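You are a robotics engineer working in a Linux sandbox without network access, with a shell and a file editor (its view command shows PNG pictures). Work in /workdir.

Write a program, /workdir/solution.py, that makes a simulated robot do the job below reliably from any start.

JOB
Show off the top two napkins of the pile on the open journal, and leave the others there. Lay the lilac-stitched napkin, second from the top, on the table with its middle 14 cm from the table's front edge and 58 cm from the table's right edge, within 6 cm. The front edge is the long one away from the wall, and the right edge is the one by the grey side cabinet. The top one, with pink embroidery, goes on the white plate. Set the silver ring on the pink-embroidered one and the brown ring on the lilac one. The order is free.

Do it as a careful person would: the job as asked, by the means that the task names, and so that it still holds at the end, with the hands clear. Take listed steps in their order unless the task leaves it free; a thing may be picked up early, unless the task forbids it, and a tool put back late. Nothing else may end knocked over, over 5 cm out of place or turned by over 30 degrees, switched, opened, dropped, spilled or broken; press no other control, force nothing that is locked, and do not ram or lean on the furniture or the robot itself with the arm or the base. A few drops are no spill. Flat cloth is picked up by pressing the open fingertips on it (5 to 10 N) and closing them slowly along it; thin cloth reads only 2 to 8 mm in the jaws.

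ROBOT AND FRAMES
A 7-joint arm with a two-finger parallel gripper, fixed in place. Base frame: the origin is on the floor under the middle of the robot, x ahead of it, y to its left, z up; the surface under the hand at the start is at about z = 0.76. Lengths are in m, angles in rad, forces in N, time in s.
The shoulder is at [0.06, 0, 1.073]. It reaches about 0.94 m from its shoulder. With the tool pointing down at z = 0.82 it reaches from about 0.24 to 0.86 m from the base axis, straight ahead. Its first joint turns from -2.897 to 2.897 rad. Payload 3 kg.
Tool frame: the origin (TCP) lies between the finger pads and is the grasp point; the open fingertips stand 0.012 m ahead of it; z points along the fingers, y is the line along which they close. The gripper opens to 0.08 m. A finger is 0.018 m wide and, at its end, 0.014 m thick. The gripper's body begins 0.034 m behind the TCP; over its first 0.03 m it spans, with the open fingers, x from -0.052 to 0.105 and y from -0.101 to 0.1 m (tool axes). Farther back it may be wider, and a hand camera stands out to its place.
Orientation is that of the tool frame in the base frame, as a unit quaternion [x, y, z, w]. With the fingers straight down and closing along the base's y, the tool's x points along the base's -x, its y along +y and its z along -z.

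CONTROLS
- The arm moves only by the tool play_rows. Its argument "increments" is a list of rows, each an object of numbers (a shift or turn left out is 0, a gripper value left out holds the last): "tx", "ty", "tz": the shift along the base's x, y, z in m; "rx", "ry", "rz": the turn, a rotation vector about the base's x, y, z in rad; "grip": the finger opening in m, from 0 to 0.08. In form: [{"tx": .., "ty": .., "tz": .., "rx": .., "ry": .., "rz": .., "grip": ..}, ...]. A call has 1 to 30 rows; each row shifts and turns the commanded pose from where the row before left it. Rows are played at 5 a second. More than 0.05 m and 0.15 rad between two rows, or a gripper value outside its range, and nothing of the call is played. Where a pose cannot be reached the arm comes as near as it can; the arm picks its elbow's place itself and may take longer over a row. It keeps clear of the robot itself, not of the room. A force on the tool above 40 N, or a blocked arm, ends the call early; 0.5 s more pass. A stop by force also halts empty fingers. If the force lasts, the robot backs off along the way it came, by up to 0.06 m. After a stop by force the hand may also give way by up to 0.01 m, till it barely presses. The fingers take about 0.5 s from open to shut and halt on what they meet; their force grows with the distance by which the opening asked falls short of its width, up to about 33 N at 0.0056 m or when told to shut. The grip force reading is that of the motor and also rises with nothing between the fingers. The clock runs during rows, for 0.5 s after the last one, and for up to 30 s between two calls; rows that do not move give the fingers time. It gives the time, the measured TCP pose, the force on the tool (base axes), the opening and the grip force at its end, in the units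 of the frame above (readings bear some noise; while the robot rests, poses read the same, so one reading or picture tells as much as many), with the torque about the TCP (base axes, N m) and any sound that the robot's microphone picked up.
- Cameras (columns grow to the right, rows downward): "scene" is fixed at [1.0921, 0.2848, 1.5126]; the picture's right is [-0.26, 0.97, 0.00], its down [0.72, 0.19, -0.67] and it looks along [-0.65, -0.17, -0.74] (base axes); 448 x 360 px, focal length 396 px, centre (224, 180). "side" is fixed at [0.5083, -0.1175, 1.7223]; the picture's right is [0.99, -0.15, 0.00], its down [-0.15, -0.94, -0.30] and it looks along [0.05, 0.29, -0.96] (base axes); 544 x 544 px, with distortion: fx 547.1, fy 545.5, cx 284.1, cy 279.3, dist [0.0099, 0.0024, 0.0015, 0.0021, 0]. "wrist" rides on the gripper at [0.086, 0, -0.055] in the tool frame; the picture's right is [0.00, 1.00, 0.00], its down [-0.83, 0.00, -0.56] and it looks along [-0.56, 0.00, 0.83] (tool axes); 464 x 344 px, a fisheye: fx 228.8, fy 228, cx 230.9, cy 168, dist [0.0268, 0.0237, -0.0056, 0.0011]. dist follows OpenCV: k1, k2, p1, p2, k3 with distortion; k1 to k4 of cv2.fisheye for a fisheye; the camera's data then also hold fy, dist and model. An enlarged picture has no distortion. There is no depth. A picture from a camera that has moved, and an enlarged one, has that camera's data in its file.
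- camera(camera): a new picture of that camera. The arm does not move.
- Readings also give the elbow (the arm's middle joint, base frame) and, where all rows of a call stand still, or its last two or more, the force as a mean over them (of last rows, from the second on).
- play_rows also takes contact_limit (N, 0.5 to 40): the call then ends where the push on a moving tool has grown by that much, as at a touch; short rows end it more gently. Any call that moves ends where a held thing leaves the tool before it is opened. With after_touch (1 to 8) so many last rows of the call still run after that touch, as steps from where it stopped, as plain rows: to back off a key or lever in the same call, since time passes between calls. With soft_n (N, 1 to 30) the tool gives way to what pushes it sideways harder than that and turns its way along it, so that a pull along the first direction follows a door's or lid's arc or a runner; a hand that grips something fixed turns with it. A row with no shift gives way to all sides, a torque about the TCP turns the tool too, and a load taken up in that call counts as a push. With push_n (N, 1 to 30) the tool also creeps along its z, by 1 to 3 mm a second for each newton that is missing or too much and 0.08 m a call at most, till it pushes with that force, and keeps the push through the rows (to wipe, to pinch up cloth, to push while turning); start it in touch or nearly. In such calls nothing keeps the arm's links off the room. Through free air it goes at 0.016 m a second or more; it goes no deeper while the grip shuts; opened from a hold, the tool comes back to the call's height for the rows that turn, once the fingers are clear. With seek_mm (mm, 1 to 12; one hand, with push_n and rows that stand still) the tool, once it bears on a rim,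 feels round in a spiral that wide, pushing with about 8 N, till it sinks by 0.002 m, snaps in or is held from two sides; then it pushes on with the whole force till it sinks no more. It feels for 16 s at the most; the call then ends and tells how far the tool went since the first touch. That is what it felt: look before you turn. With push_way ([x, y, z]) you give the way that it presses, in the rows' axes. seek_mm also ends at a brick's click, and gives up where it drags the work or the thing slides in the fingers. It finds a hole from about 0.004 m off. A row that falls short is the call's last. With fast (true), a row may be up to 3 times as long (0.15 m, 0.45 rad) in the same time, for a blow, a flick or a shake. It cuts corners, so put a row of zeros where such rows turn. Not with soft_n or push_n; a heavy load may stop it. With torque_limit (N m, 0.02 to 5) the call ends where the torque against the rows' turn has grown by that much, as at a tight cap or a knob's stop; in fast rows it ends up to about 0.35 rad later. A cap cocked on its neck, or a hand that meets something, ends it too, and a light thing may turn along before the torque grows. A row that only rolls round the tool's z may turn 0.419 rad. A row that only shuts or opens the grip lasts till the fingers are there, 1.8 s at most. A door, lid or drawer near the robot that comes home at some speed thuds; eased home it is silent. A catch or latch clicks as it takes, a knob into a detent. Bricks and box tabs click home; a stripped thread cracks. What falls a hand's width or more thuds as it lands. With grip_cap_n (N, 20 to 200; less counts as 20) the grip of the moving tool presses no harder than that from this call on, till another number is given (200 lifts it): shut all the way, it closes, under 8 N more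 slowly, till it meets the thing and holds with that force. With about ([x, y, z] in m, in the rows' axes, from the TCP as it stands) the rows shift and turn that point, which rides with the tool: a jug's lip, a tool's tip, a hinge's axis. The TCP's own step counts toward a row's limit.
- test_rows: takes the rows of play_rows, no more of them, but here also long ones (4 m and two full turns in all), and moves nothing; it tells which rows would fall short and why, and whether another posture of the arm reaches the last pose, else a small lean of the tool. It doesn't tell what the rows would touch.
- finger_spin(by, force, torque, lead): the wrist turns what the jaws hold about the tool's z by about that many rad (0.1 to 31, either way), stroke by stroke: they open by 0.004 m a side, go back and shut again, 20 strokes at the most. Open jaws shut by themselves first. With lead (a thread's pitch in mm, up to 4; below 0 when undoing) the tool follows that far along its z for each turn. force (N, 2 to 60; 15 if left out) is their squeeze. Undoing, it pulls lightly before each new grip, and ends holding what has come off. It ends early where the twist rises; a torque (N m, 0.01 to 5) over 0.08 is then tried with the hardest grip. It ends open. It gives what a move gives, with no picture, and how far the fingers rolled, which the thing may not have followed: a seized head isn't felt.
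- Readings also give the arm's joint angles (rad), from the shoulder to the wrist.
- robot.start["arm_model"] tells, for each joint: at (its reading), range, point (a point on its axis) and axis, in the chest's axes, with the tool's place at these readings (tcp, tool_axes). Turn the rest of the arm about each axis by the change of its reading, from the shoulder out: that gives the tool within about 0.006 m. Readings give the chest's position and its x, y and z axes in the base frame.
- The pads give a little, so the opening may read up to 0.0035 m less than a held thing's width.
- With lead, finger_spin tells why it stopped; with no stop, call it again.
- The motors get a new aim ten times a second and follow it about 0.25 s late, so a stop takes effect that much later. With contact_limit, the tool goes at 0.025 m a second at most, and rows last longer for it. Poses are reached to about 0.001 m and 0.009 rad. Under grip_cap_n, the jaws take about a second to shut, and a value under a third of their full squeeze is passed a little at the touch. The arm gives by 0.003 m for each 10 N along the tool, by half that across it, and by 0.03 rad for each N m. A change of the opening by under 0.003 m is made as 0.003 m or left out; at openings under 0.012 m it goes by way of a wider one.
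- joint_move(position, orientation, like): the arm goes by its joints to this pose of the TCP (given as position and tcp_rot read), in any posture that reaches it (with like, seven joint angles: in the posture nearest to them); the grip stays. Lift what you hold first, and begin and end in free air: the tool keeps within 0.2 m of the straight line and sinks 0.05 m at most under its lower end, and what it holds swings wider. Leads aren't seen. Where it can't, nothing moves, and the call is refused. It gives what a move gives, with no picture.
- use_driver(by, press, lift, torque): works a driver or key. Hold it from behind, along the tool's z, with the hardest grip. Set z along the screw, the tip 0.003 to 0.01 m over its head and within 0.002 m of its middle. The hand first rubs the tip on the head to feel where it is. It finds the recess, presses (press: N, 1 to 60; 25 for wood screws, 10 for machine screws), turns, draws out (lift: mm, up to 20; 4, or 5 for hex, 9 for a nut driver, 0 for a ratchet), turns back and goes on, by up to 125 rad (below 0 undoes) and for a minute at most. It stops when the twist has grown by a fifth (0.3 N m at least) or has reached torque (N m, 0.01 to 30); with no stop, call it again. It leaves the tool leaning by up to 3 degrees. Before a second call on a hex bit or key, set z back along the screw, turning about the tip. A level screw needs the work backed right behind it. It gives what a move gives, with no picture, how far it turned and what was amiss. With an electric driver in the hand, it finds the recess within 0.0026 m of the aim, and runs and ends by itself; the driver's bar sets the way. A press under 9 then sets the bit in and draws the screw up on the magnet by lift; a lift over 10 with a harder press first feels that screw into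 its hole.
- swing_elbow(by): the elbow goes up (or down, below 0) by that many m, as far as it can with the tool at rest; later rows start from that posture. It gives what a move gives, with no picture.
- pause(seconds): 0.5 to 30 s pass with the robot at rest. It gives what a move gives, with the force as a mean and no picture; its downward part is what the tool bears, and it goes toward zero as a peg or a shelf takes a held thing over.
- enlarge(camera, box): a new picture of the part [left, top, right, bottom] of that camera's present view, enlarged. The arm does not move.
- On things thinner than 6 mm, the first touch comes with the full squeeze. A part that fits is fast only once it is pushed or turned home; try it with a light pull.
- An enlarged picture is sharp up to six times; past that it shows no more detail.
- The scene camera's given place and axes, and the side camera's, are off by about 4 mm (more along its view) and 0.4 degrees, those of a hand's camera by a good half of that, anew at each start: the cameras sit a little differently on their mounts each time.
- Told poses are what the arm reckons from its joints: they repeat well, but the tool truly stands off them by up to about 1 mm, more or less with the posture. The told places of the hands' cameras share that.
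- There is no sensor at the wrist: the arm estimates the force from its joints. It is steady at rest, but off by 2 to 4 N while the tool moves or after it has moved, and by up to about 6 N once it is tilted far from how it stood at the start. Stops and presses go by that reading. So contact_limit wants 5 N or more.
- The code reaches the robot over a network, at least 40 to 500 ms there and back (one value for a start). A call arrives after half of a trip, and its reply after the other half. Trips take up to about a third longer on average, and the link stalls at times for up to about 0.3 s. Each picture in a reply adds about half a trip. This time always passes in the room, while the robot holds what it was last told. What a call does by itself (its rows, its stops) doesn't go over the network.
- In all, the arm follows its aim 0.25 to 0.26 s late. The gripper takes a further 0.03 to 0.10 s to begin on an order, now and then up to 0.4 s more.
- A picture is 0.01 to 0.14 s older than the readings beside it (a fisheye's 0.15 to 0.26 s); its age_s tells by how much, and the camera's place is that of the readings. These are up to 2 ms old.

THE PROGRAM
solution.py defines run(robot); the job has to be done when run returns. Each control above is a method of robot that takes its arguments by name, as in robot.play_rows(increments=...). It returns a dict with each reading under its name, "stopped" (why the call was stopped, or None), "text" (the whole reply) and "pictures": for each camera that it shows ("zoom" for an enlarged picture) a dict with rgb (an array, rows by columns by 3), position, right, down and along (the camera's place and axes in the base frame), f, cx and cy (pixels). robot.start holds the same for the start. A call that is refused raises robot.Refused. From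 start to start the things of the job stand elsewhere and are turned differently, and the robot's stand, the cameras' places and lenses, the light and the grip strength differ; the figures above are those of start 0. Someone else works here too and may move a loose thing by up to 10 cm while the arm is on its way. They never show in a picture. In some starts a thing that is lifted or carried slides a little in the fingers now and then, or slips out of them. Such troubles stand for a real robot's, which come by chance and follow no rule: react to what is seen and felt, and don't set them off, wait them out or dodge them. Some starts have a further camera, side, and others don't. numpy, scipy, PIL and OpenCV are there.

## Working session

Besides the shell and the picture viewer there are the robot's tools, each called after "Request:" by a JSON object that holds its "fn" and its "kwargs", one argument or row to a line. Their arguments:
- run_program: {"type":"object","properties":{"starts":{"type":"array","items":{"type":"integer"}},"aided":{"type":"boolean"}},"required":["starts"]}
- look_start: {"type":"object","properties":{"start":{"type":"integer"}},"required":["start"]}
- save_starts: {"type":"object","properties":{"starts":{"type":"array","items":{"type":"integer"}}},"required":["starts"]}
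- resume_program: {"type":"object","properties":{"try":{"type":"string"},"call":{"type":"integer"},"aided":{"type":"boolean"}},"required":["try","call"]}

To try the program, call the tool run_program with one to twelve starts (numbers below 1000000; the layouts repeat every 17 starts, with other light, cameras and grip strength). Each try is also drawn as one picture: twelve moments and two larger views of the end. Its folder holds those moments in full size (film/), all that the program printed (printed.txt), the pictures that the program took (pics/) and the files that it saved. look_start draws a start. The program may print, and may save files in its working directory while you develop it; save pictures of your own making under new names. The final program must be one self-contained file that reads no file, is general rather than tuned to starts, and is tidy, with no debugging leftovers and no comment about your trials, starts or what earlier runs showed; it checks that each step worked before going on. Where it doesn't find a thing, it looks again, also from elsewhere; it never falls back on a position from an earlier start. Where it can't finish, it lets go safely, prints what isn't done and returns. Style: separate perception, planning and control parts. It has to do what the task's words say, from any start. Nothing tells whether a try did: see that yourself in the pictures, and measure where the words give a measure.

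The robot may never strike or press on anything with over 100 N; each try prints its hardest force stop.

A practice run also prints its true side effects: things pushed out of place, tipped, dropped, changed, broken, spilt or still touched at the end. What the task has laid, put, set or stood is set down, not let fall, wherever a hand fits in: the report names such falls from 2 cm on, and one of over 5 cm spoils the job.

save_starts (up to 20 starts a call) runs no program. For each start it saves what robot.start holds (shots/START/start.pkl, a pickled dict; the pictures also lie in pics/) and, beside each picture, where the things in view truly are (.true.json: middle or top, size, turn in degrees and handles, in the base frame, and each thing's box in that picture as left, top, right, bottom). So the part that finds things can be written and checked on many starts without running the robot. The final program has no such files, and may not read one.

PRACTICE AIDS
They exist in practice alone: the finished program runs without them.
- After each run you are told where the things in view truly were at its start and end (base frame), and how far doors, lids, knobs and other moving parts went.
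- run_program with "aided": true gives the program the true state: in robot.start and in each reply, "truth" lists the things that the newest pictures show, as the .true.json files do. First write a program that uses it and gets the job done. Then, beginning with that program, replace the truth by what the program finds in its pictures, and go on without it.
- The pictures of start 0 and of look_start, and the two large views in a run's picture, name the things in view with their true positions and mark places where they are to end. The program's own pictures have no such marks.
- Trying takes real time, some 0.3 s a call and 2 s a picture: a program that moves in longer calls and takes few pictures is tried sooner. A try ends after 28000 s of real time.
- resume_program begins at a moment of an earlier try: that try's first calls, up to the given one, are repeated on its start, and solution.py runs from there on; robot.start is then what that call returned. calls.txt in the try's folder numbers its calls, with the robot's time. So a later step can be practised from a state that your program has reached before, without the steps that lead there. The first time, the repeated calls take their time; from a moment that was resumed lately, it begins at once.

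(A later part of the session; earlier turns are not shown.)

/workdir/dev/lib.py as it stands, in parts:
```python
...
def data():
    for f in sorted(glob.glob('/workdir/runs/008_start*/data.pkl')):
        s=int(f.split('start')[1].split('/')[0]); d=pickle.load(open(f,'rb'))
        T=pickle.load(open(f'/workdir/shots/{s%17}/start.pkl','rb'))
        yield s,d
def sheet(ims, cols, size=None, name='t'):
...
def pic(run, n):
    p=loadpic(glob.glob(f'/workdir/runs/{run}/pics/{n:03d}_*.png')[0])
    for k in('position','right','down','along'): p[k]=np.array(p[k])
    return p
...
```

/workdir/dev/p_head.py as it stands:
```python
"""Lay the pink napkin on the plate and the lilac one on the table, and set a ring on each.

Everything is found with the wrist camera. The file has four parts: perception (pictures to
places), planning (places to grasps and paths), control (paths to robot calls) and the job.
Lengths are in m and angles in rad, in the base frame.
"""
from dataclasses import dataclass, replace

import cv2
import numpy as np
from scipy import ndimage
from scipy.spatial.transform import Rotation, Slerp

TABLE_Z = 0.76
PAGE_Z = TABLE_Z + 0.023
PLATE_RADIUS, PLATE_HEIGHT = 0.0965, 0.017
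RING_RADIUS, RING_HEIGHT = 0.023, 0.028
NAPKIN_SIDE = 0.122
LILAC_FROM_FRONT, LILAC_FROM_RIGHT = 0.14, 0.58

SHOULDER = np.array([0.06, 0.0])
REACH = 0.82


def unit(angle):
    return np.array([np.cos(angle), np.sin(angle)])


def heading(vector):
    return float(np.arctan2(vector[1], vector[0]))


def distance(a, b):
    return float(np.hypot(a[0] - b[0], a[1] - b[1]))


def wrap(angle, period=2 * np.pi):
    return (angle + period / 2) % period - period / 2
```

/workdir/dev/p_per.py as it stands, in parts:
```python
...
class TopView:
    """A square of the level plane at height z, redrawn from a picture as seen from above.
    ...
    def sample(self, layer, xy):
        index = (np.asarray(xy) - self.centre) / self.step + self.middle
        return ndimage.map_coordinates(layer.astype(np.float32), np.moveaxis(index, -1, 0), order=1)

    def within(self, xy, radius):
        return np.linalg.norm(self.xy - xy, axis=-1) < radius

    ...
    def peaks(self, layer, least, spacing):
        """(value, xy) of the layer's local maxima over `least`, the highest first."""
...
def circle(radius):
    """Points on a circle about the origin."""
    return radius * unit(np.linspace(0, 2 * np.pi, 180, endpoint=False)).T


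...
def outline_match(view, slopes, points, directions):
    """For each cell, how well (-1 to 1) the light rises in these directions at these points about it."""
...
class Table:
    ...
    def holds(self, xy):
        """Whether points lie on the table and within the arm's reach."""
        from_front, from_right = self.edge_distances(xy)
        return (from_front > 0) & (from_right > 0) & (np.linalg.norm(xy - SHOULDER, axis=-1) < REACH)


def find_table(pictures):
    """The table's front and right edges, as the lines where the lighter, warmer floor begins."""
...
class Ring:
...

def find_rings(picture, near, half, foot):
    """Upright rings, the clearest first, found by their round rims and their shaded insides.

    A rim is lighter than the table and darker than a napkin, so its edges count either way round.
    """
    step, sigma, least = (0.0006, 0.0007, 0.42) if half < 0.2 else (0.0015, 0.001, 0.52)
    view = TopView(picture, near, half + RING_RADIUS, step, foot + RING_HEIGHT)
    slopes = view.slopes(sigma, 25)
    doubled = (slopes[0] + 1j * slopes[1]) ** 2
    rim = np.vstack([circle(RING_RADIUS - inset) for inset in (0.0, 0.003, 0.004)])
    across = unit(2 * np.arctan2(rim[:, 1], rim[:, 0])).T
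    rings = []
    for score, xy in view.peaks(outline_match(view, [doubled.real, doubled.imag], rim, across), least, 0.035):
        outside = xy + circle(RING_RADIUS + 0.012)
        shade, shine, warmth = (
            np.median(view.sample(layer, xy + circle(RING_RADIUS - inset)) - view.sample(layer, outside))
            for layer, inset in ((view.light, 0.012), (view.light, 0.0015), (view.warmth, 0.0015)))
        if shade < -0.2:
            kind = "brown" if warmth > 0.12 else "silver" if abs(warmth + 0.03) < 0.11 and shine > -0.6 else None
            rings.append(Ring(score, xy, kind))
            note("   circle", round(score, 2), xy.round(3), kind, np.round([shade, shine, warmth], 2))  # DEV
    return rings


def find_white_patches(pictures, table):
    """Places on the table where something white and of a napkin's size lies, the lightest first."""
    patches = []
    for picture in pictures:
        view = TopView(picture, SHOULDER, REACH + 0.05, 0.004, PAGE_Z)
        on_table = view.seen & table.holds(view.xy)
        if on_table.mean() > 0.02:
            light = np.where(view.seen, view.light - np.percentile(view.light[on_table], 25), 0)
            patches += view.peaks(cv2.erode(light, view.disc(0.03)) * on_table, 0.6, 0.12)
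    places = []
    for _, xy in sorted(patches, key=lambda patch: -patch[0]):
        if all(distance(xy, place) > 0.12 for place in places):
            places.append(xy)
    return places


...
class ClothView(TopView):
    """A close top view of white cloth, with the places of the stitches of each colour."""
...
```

```bash
cd /workdir; ls runs | tail -20; cat runs/009_start1/log.txt; cat runs/009_start1/printed.txt; ls runs/009_start1; cat shots/0/pics/*side*.true.json | head -80
```

```text
006_start2
006_start4
006_start6
006_start7
007_start11
008_start102
008_start103
008_start105
008_start106
008_start108
008_start109
008_start110
008_start113
008_start115
008_start116
009_start0
009_start1
009_start11
009_start110
010_start11
  14.7 stock Table(corner=([ 0.2613, -0.1482]), turn=(0.008726646259971648)) [0.393 0.03 ] {'silver': ([0.346, 0.552]), 'brown': ([0.308, 0.346])}
  22.6 square 0.97 [0.04 0.11 0.61 0.16]
  22.6 napkin pink [0.748 0.16 ] Napkin(middle=([0.7112, 0.152 ]), piled=True, corner=([0.6249, 0.1505]))
  26.8 corner 0.93
  31.0 corner 0.93
  31.0 mount [ 1.4 -1. ]
  33.4 corner 0.91
  33.4 corner at [0.6199 0.1491] hover [-0.8 -0.8]
  43.6 pinched [0.6395 0.1493 0.7957] 0.0035 22.3
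  47.0 up 0.0032
  50.6 plate again (0.7046172618865967, ([0.396, 0.028])) [0.393 0.03 ]
  64.3 napkin pink [0.397 0.035] Napkin(middle=([0.4045, 0.0322]), piled=False, corner=None)
  71.1 ring silver [(0.98, ([0.348, 0.546]))]
  74.5 ring silver [(0.99, ([0.349, 0.545]))]
  78.6 ring gap 0.0455 21.8
  87.7 ring down [0.4047 0.033  0.7867] 0.0455 [-2.3, -1.8, 1.9]
 111.7 ring silver []
 111.7 ring brown [(0.98, ([0.31 , 0.345]))]
 114.1 ring brown [(0.99, ([0.31 , 0.345]))]
 117.4 ring brown [(0.99, ([0.316, 0.284]))]
 121.6 ring brown [(0.99, ([0.316, 0.282]))]
 125.8 ring gap 0.0452 21.7
 130.6 ring down [0.3383 0.2723 0.7788] 0.0452 [-0.8, 0.3, 0.1]
 136.9 ring silver []
 136.9 ring brown []
 140.8 square 0.86 [0.23 0.62 0.17 0.  ]
 140.8 napkin lilac [0.711 0.152] Napkin(middle=([0.7336, 0.1712]), piled=True, corner=([0.6475, 0.1765]))
 143.6 corner 0.96
 146.2 corner 0.96
 146.2 corner at [0.6479 0.1765] hover [-0.4 -0.4]
 160.5 pinched [0.6675 0.1755 0.7954] 0.0043 4.3
 163.9 up 0.0043
 179.8 napkin lilac [0.402 0.438] Napkin(middle=([0.3878, 0.4307]), piled=False, corner=None)
 182.6 ring brown [(0.98, ([0.338, 0.272]))]
 185.8 ring brown [(0.99, ([0.338, 0.27 ]))]
 190.2 ring gap 0.0452 21.9
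 193.0    STOP stopped in row 6: the held thing left the tool; the commanded pose is now the measured one [0.3809, 0.4073, 0.8115] 0.0
 193.0 ring down [0.3809 0.4073 0.8115] 0.0 [-2.7, -0.9, -0.7]
 199.8 ring brown [(0.98, ([0.361, 0.349]))]
 203.2 ring brown []
 208.7 ring brown [(0.99, ([0.361, 0.349]))]
 212.2 ring brown []
 217.7 ring brown [(0.99, ([0.361, 0.349]))]
 221.3 ring brown []
 226.6 ring brown [(0.99, ([0.361, 0.349]))]
 230.0 ring brown []
 235.4 ring brown [(0.99, ([0.361, 0.349]))]
 238.8 ring brown []
Not done: the brown ring is not on the lilac napkin
calls.txt
film
film.png
log.txt
pics
printed.txt
solution.py
{"time_s": 0.0, "things": [{"name": "pink stitched napkin", "centre": [0.807, 0.101, 0.791], "corners": [[0.894, 0.103, 0.8], [0.807, 0.188, 0.79], [0.72, 0.101, 0.783], [0.81, 0.016, 0.79]], "top_z": 0.803, "own_corners": [[0.72, 0.101, 0.783], [0.723, 0.096, 0.785], [0.726, 0.099, 0.786], [0.724, 0.102, 0.786]], "lies_open": 0.27, "box": [384, 247, 482, 340]}, {"name": "white plate", "centre": [0.489, -0.034, 0.768], "size": [0.193, 0.193, 0.017], "yaw": 40.0, "tilt": 0, "foot_top_z": [0.76, 0.777], "box": [207, 342, 322, 459]}, {"name": "lilac stitched napkin", "centre": [0.834, 0.123, 0.79], "corners": [[0.92, 0.115, 0.793], [0.842, 0.209, 0.789], [0.749, 0.127, 0.785], [0.829, 0.035, 0.787]], "top_z": 0.799, "own_corners": [[0.842, 0.209, 0.789], [0.837, 0.207, 0.79], [0.84, 0.204, 0.791], [0.842, 0.205, 0.791]], "lies_open": 0.27, "box": [425, 234, 494, 319]}, {"name": "table front strip", "top": [0.495, 0.58, 0.76], "size": [1.44, 0.25], "yaw": -90.0}, {"name": "napkin ring", "centre": [0.501, 0.206, 0.774], "size": [0.046, 0.046, 0.028], "yaw": 124.0, "tilt": 0, "foot_top_z": [0.76, 0.788], "box": [239, 252, 265, 279]}, {"name": "napkin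 ring", "centre": [0.4, 0.208, 0.774], "size": [0.046, 0.046, 0.028], "yaw": 78.0, "tilt": 0, "foot_top_z": [0.76, 0.788], "box": [184, 258, 210, 286]}]}
```

View /workdir/runs/009_start1/film.png

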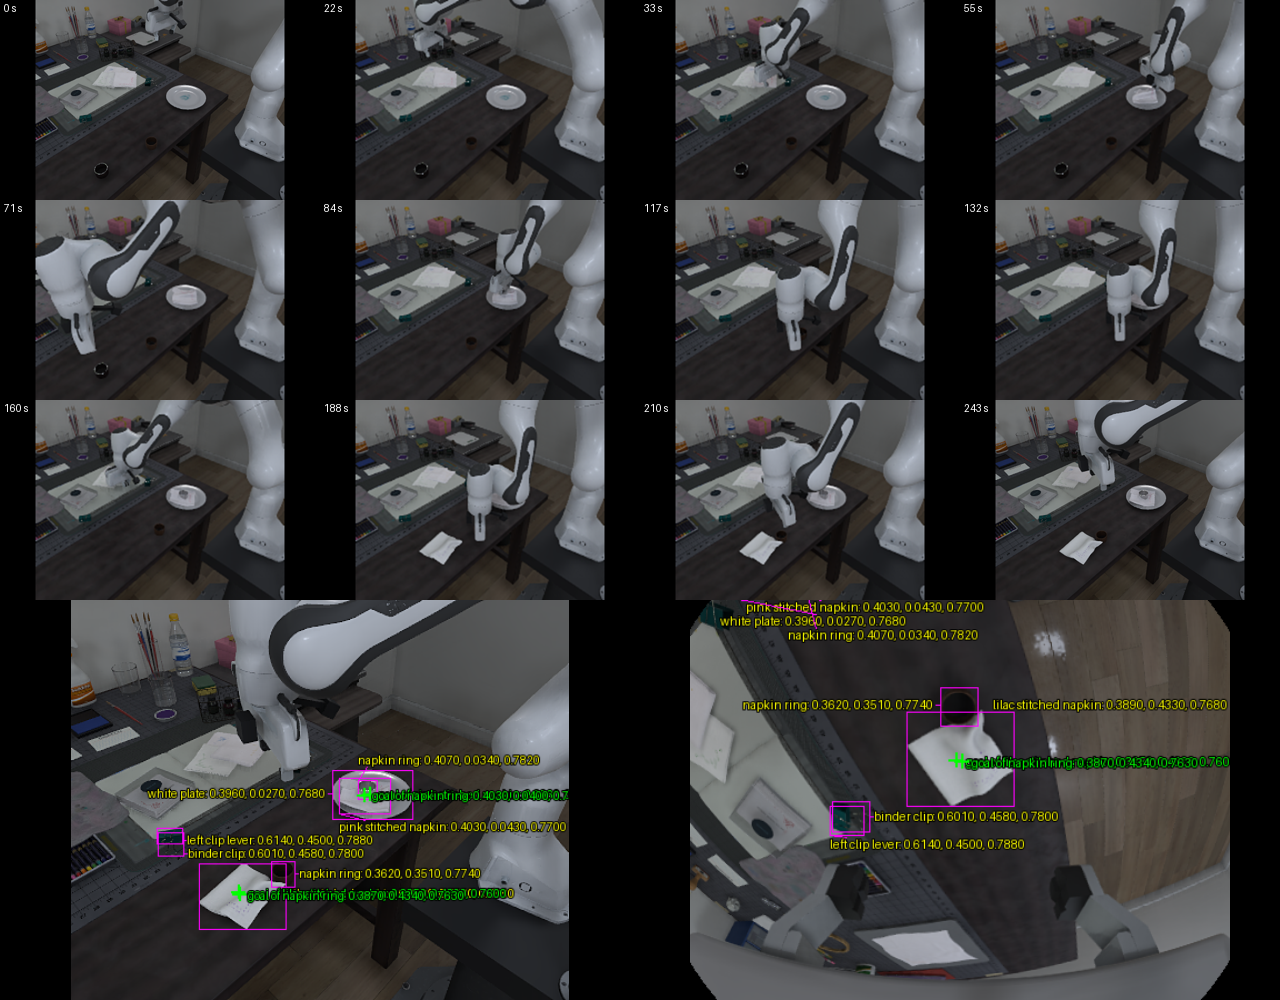

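```bash
cd /workdir; grep -n -A3 -B3 STOP runs/009_start11/log.txt | cut -c1-260; cd dev; cat > t6.py <<'E'
from lib import *
note=lambda *a:print(*a,end=' | ')
exec(open('p_head.py').read()+open('p_per.py').read())
for r,ns,c,col in (('009_start0',(54,81),(.489,-.034),'pink'),('009_start1',(54,81),(.396,.027),'pink'),('009_start11',(56,83),(.351,.013),'pink'),('009_start110',(61,88),(.547,.051),'pink'),
   ('009_start0',(116,137),(.489,.381),'lilac'),('009_start110',(145,166),(.207,.399),'lilac')):
  for n in ns:
    v=ClothView(pic(r,n),np.array(c),0.77); print(r,n,{k:round(len(p)*.64) for k,p in v.stitches.items()}); 
E
python3 t6.py; python3 t4.py
```

```text
6-  32.5 mount [-0.   0.8]
7-  35.8 corner 0.9
8-  35.8 corner at [0.6209 0.1501] hover [-1.6  0. ]
9:  41.0    STOP stopped in row 6: the force on the tool passed its limit at 40 N (the readings are from after the stop); the commanded pose is now the measured one [0.6393, 0.1501, 0.7955] 0.0466
10-  46.8 pinched [0.6396 0.1503 0.7961] 0.0034 12.6
11-  50.5 up 0.0034
12-  56.5 plate again (0.6356140375137329, ([0.35 , 0.014])) [0.348 0.012]
--
20- 132.6 ring brown [(0.99, ([0.296, 0.348]))]
21- 136.6 ring brown [(0.99, ([0.296, 0.348]))]
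22- 141.6 ring gap 0.0452 33.7
23: 144.4    STOP stopped in row 3: the held thing left the tool; the commanded pose is now the measured one [0.34, 0.2696, 0.804] 0.0
24- 144.4 ring down [0.34   0.2696 0.804 ] 0.0 [-0.1, -0.5, 0.9]
25- 153.2 ring silver []
26- 153.2 ring brown []
009_start0 54 {'pink': 611, 'lilac': 0, 'blue': 1, 'green': 0, 'yellow': 0}
009_start0 81 {'pink': 644, 'lilac': 0, 'blue': 0, 'green': 0, 'yellow': 0}
009_start1 54 {'pink': 538, 'lilac': 0, 'blue': 0, 'green': 11, 'yellow': 0}
009_start1 81 {'pink': 316, 'lilac': 0, 'blue': 0, 'green': 0, 'yellow': 0}
009_start11 56 {'pink': 454, 'lilac': 0, 'blue': 0, 'green': 0, 'yellow': 0}
009_start11 83 {'pink': 496, 'lilac': 1, 'blue': 0, 'green': 3, 'yellow': 0}
009_start110 61 {'pink': 483, 'lilac': 0, 'blue': 0, 'green': 1, 'yellow': 0}
009_start110 88 {'pink': 774, 'lilac': 0, 'blue': 0, 'green': 0, 'yellow': 0}
009_start0 116 {'pink': 0, 'lilac': 243, 'blue': 0, 'green': 0, 'yellow': 0}
009_start0 137 {'pink': 0, 'lilac': 187, 'blue': 0, 'green': 0, 'yellow': 0}
009_start110 145 {'pink': 2, 'lilac': 205, 'blue': 0, 'green': 0, 'yellow': 0}
009_start110 166 {'pink': 0, 'lilac': 183, 'blue': 0, 'green': 0, 'yellow': 0}
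   patch 0.21 0.87 | 009_start0 [7. 4.]

   patch 0.21 0.79 | 009_start0 [-5. -5.]
   circle 0.62 [ 0.512 -0.03 ] silver [-0.53 -0.29  0.01] | 
   patch 0.21 0.93 | 009_start1 [ 4. -9.]

   patch 0.21 0.96 | 009_start1 [5. 5.]
   circle 0.56 [0.404 0.035] silver [-0.45 -0.31  0.01] | 
   patch 0.21 0.88 | 009_start11 [ 6. 13.]
   circle 0.43 [0.205 0.012] silver [-0.54  0.27  0.  ] | 
   patch 0.21 0.96 | 009_start11 [-0.  2.]
   circle 0.66 [0.374 0.023] silver [-0.27 -0.2   0.01] |    circle 0.44 [0.22  0.015] silver [-0.39  0.    0.  ] | 
   patch 0.21 0.86 | 009_start110 [ 6. -1.]

   patch 0.21 1.04 | 009_start110 [ 2. -4.]
   circle 0.64 [0.562 0.051] silver [-0.69 -0.46  0.05] | 
   patch 0.7 0.85 | 009_start0 [ 6. -5.]

   patch 0.7 0.91 | 009_start0 [ 1. -2.]
   circle 0.84 [0.499 0.378] brown [-0.74 -0.95  0.2 ] | 
   patch 0.7 0.85 | 009_start1 [-2. -1.]

   patch 0.7 0.86 | 009_start11 [ 4. -1.]

   patch 0.7 0.85 | 009_start110 [ 6. -2.]
   circle 0.55 [0.152 0.56 ] brown [-0.61  0.36  0.12] | 
   patch 0.7 0.89 | 009_start110 [ 0. -3.]
   circle 0.75 [0.211 0.391] silver [-0.57 -0.47  0.08] | 
102 [('silver', 6), ('brown', 5)] bad []
103 [('silver', 5), ('brown', 4)] bad []
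105 [('silver', 5), ('brown', 6)] bad [('silver', 0.65, [0.78, 0.36])]
106 [('silver', 6), ('brown', 5)] bad []
108 [('silver', 5), ('brown', 2)] bad []
109 [('silver', 4), ('brown', 5)] bad []
110 [('silver', 4), ('brown', 4)] bad []
113 [('silver', 6), ('brown', 4)] bad []
115 [('silver', 5), ('brown', 4)] bad []
116 [('silver', 2), ('brown', 4)] bad []
```

```bash
cd /workdir/dev; cat > t7.py <<'E'
from lib import *
note=lambda *a:0
exec(open('p_head.py').read()+open('p_per.py').read())
ims=[]
for r,n,c in (('009_start0',81,(.512,-.03)),('009_start1',81,(.404,.035)),('009_start11',83,(.374,.023)),('009_start110',88,(.562,.051)),('009_start0',137,(.499,.378)),('009_start110',166,(.211,.391))):
    p=pic(r,n); print(p['rgb'].shape,p['position'],p['along'])
    v=TopView(p,np.array(c),0.09,0.0005,0.796); ims.append(np.exp(v.colour)-4)
sheet(ims,3,400)
E
python3 t7.py
```

```text
(464, 464, 3) [ 0.431  -0.0233  1.013 ] [ 0.4808 -0.0299 -0.8763]
(464, 464, 3) [0.325  0.0233 1.0135] [ 0.4726  0.0447 -0.8801]
(464, 464, 3) [0.2922 0.0194 1.0134] [ 0.4782  0.0383 -0.8774]
(464, 464, 3) [0.4919 0.0418 1.0134] [ 0.4754  0.0432 -0.8787]
(464, 464, 3) [0.4368 0.3243 1.0133] [ 0.3631  0.3149 -0.8769]
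(464, 464, 3) [0.1877 0.3273 1.0139] [ 0.1774  0.4429 -0.8789]
```

View /workdir/pics/t.png

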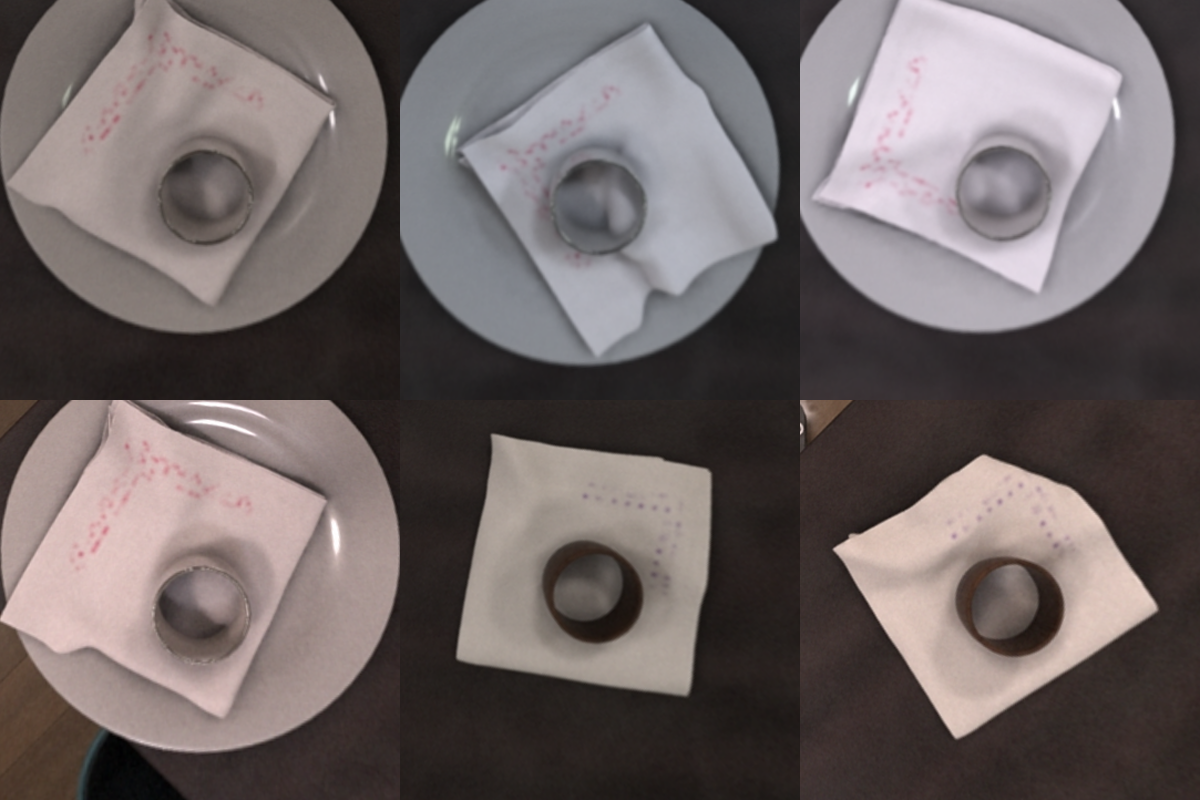

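```bash
cd /workdir/dev; cat > t8.py <<'E'
from lib import *
note=lambda *a:0
exec(open('p_head.py').read()+open('p_per.py').read())
def sc(p,c,foot,insets,true):
    view = TopView(p, c, 0.15 + RING_RADIUS, 0.0006, foot + RING_HEIGHT)
    slopes = view.slopes(0.0007, 25)
    doubled = (slopes[0] + 1j * slopes[1]) ** 2
    rim = np.vstack([circle(RING_RADIUS - inset) for inset in insets])
    across = unit(2 * np.arctan2(rim[:, 1], rim[:, 0])).T
    m=outline_match(view, [doubled.real, doubled.imag], rim, across)
    w=view.within(true,0.03)
    return m[w].max(), m[~w].max()
cases=[('009_start0',81,(.512,-.03),.768),('009_start1',81,(.404,.035),.768),('009_start11',83,(.374,.023),.768),('009_start110',88,(.562,.051),.768),('009_start0',137,(.499,.378),.763),('009_start110',166,(.211,.391),.763)]
for ins in ((0,.003,.004),(-.0005,.002),(0,.002),(-.0005,.0005,.0025),(0,.0025),(-.001,.0015),(0,.003)):
  for df in (-0.004,0,0.004):
    print(ins,df,' '.join('%.2f/%.2f'%sc(pic(r,n),np.array(c),f+df,ins,np.array(c)) for r,n,c,f in cases))
E
python3 t8.py
```

```text
(0, 0.003, 0.004) -0.004 0.63/0.31 0.55/0.47 0.65/0.44 0.65/0.34 0.81/0.28 0.77/0.32
(0, 0.003, 0.004) 0 0.61/0.31 0.56/0.46 0.66/0.44 0.64/0.35 0.85/0.27 0.75/0.31
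(0, 0.003, 0.004) 0.004 0.64/0.31 0.58/0.46 0.67/0.43 0.64/0.35 0.84/0.28 0.79/0.31
(-0.0005, 0.002) -0.004 0.70/0.31 0.64/0.39 0.77/0.43 0.67/0.40 0.89/0.31 0.87/0.32
(-0.0005, 0.002) 0 0.71/0.31 0.65/0.37 0.77/0.42 0.68/0.41 0.91/0.31 0.86/0.32
(-0.0005, 0.002) 0.004 0.69/0.30 0.64/0.39 0.74/0.40 0.66/0.40 0.90/0.30 0.86/0.32
(0, 0.002) -0.004 0.72/0.31 0.70/0.41 0.77/0.45 0.69/0.40 0.89/0.33 0.84/0.33
(0, 0.002) 0 0.74/0.31 0.68/0.38 0.82/0.44 0.71/0.39 0.92/0.32 0.86/0.33
(0, 0.002) 0.004 0.72/0.31 0.68/0.39 0.81/0.42 0.70/0.39 0.91/0.32 0.85/0.33
(-0.0005, 0.0005, 0.0025) -0.004 0.70/0.30 0.64/0.38 0.76/0.44 0.63/0.39 0.88/0.31 0.82/0.32
(-0.0005, 0.0005, 0.0025) 0 0.71/0.30 0.62/0.37 0.73/0.42 0.65/0.39 0.89/0.30 0.84/0.31
(-0.0005, 0.0005, 0.0025) 0.004 0.70/0.30 0.61/0.39 0.76/0.41 0.66/0.39 0.91/0.29 0.84/0.30
(0, 0.0025) -0.004 0.69/0.31 0.64/0.42 0.75/0.45 0.63/0.41 0.90/0.32 0.83/0.32
(0, 0.0025) 0 0.71/0.31 0.62/0.41 0.75/0.44 0.65/0.38 0.88/0.31 0.86/0.32
(0, 0.0025) 0.004 0.71/0.31 0.62/0.38 0.78/0.42 0.68/0.40 0.91/0.31 0.86/0.33
(-0.001, 0.0015) -0.004 0.70/0.30 0.63/0.38 0.76/0.41 0.66/0.41 0.90/0.30 0.83/0.32
(-0.001, 0.0015) 0 0.69/0.30 0.63/0.40 0.74/0.39 0.66/0.37 0.89/0.30 0.86/0.32
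(-0.001, 0.0015) 0.004 0.70/0.30 0.63/0.41 0.75/0.38 0.65/0.40 0.90/0.31 0.86/0.32
(0, 0.003) -0.004 0.65/0.32 0.59/0.43 0.72/0.44 0.64/0.39 0.89/0.31 0.79/0.31
(0, 0.003) 0 0.67/0.31 0.60/0.43 0.71/0.44 0.62/0.38 0.89/0.30 0.84/0.29
(0, 0.003) 0.004 0.70/0.31 0.62/0.40 0.74/0.42 0.63/0.39 0.86/0.30 0.86/0.30
```

```bash
cd /workdir/dev; sed -i 's/for inset in (0.0, 0.003, 0.004)\])/for inset in (0.0, 0.002)])/' p_per.py; cat > t9.py <<'E'
from lib import *
note=lambda *a:0
exec(open('p_head.py').read()+open('p_per.py').read())
for s,d in data():
    S=[p for t,p,_,_ in d['pics'] if t=='survey']; tb=find_table(S)
    R={k:np.array(t['centre'][:2]) for k,t in zip(('silver','brown'),[t for t in d['truth'] if 'ring' in t['name']])}
    for name,out in (('survey',[r for p in S for r in find_rings(p,SHOULDER,REACH,TABLE_Z) if tb.holds(r.xy)]),('close',[r for t,p,_,_ in d['pics'] if t in('ring0z','ring1z','pilez','journalz') for r in find_rings(p,p['position'][:2]+.3*p['along'][:2],.15,TABLE_Z)])):
        print(s,name,*[(k,[(round(r.score,2),)+(() if r.kind==k else (r.kind,)) for r in out if distance(r.xy,R[k])<.015]) for k in R],'bad',[(r.kind,round(r.score,2),r.xy.round(2).tolist()) for r in out if min(distance(r.xy,x) for x in R.values())>.015])
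E
python3 t9.py | sed 's/,)/)/g'
```

```text
102 survey ('silver', [(0.72), (0.7), (0.7), (0.67)]) ('brown', [(0.64), (0.61), (0.53), (0.63)]) bad []
102 close ('silver', [(0.93), (0.9)]) ('brown', [(0.76)]) bad []
103 survey ('silver', [(0.67), (0.6), (0.7)]) ('brown', [(0.54), (0.65)]) bad []
103 close ('silver', [(0.9), (0.46)]) ('brown', [(0.73)]) bad []
105 survey ('silver', [(0.69), (0.64), (0.64), (0.65)]) ('brown', [(0.55), (0.64), (0.55), (0.56)]) bad [('silver', 0.66, [0.78, 0.36])]
105 close ('silver', [(0.93)]) ('brown', [(0.77), (0.78)]) bad []
106 survey ('silver', [(0.65), (0.77), (0.68), (0.69)]) ('brown', [(0.56), (0.62)]) bad []
106 close ('silver', [(0.87), (0.86)]) ('brown', [(0.76)]) bad []
108 survey ('silver', [(0.72), (0.68), (0.59), (0.56)]) ('brown', [(0.61), (0.61, None), (0.63, None)]) bad []
108 close ('silver', [(0.88)]) ('brown', [(0.86)]) bad []
109 survey ('silver', [(0.7), (0.68), (0.67)]) ('brown', [(0.58), (0.52)]) bad []
109 close ('silver', [(0.91)]) ('brown', [(0.76)]) bad []
110 survey ('silver', [(0.74), (0.66), (0.75)]) ('brown', [(0.59), (0.6), (0.58)]) bad [(None, 0.65, [0.54, 0.66]), (None, 0.94, [0.52, 0.66]), (None, 0.94, [0.51, 0.68])]
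110 close ('silver', [(0.92)]) ('brown', [(0.88)]) bad []
113 survey ('silver', [(0.77), (0.67), (0.7), (0.64)]) ('brown', [(0.62), (0.56), (0.63, None)]) bad []
113 close ('silver', [(0.87), (0.84)]) ('brown', [(0.85)]) bad []
115 survey ('silver', [(0.59), (0.65), (0.7)]) ('brown', [(0.54), (0.56)]) bad []
115 close ('silver', [(0.93), (0.94)]) ('brown', [(0.7), (0.79)]) bad []
116 survey ('silver', [(0.65)]) ('brown', [(0.64), (0.54), (0.65)]) bad []
116 close ('silver', [(0.91)]) ('brown', [(0.79)]) bad []
```

```bash
cd /workdir/dev; python3 - <<'E'
s=open('p_per.py').read()
a=s.index('def find_rings'); b=s.index('def find_white_patches')
s=s[:a]+'''def find_rings(picture, near, half, foot):
    """Upright rings, the clearest first, found by their round rims and their shaded insides.

    A rim is lighter than the table and darker than a napkin, so its edges count either way round.
    Its colour tells the kind only against the dark table.
    """
    step, sigma = (0.0006, 0.0007) if half < 0.2 else (0.0015, 0.001)
    view = TopView(picture, near, half + RING_RADIUS, step, foot + RING_HEIGHT)
    slopes = view.slopes(sigma, 25)
    doubled = (slopes[0] + 1j * slopes[1]) ** 2

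    def rim_match(*insets):
        rim = np.vstack([circle(RING_RADIUS - inset) for inset in insets])
        return outline_match(view, [doubled.real, doubled.imag], rim, unit(2 * np.arctan2(*rim.T[::-1])).T)

    rings = []
    for score, xy in view.peaks(np.maximum(rim_match(0, 0.002), rim_match(0, 0.003, 0.004)), 0.52, 0.035):
        outside = xy + circle(RING_RADIUS + 0.012)
        shade, shine, warmth = (
            np.median(view.sample(layer, xy + circle(RING_RADIUS - inset)) - view.sample(layer, outside))
            for layer, inset in ((view.light, 0.012), (view.light, 0.0015), (view.warmth, 0.0015)))
        if shade < -0.15:
            kind = "brown" if warmth > 0.12 else "silver" if abs(warmth + 0.03) < 0.11 and shine > -0.6 else None
            rings.append(Ring(score, xy, kind))
            if half < 0.2: note("   circle", round(score, 2), xy.round(3), kind, np.round([shade, shine, warmth], 2))  # DEV
    return rings


'''+s[b:]
open('p_per.py','w').write(s)
E
python3 t9.py | sed 's/,)/)/g'
```

```text
102 survey ('silver', [(0.72), (0.7), (0.71), (0.71)]) ('brown', [(0.76), (0.75), (0.7), (0.78)]) bad []
102 close ('silver', [(0.98), (0.97)]) ('brown', [(0.9)]) bad []
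103 survey ('silver', [(0.67), (0.6), (0.7)]) ('brown', [(0.71), (0.67), (0.75)]) bad []
103 close ('silver', [(0.98)]) ('brown', [(0.88)]) bad []
105 survey ('silver', [(0.69), (0.64), (0.64), (0.65)]) ('brown', [(0.72), (0.74), (0.7), (0.7)]) bad [('silver', 0.66, [0.78, 0.36])]
105 close ('silver', [(0.97)]) ('brown', [(0.88), (0.9)]) bad []
106 survey ('silver', [(0.67), (0.79), (0.68), (0.69)]) ('brown', [(0.73), (0.69), (0.68), (0.74)]) bad []
106 close ('silver', [(0.96), (0.96)]) ('brown', [(0.9)]) bad []
108 survey ('silver', [(0.72), (0.68), (0.59), (0.58)]) ('brown', [(0.75), (0.72, None), (0.74, None)]) bad []
108 close ('silver', [(0.98)]) ('brown', [(0.92)]) bad []
109 survey ('silver', [(0.7), (0.68), (0.69)]) ('brown', [(0.76), (0.66), (0.69), (0.69)]) bad []
109 close ('silver', [(0.97)]) ('brown', [(0.89)]) bad []
110 survey ('silver', [(0.77), (0.66), (0.75)]) ('brown', [(0.72), (0.69), (0.7)]) bad [(None, 0.65, [0.54, 0.66]), (None, 0.94, [0.52, 0.66]), (None, 0.94, [0.51, 0.68])]
110 close ('silver', [(0.98)]) ('brown', [(0.9)]) bad []
113 survey ('silver', [(0.77), (0.67), (0.7), (0.67)]) ('brown', [(0.74), (0.71), (0.75)]) bad []
113 close ('silver', [(0.97), (0.92)]) ('brown', [(0.9)]) bad []
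115 survey ('silver', [(0.61), (0.66), (0.7)]) ('brown', [(0.7), (0.73)]) bad []
115 close ('silver', [(0.98), (0.98)]) ('brown', [(0.86), (0.94)]) bad []
116 survey ('silver', [(0.66)]) ('brown', [(0.79), (0.68), (0.77)]) bad []
116 close ('silver', [(0.97)]) ('brown', [(0.9)]) bad []
```

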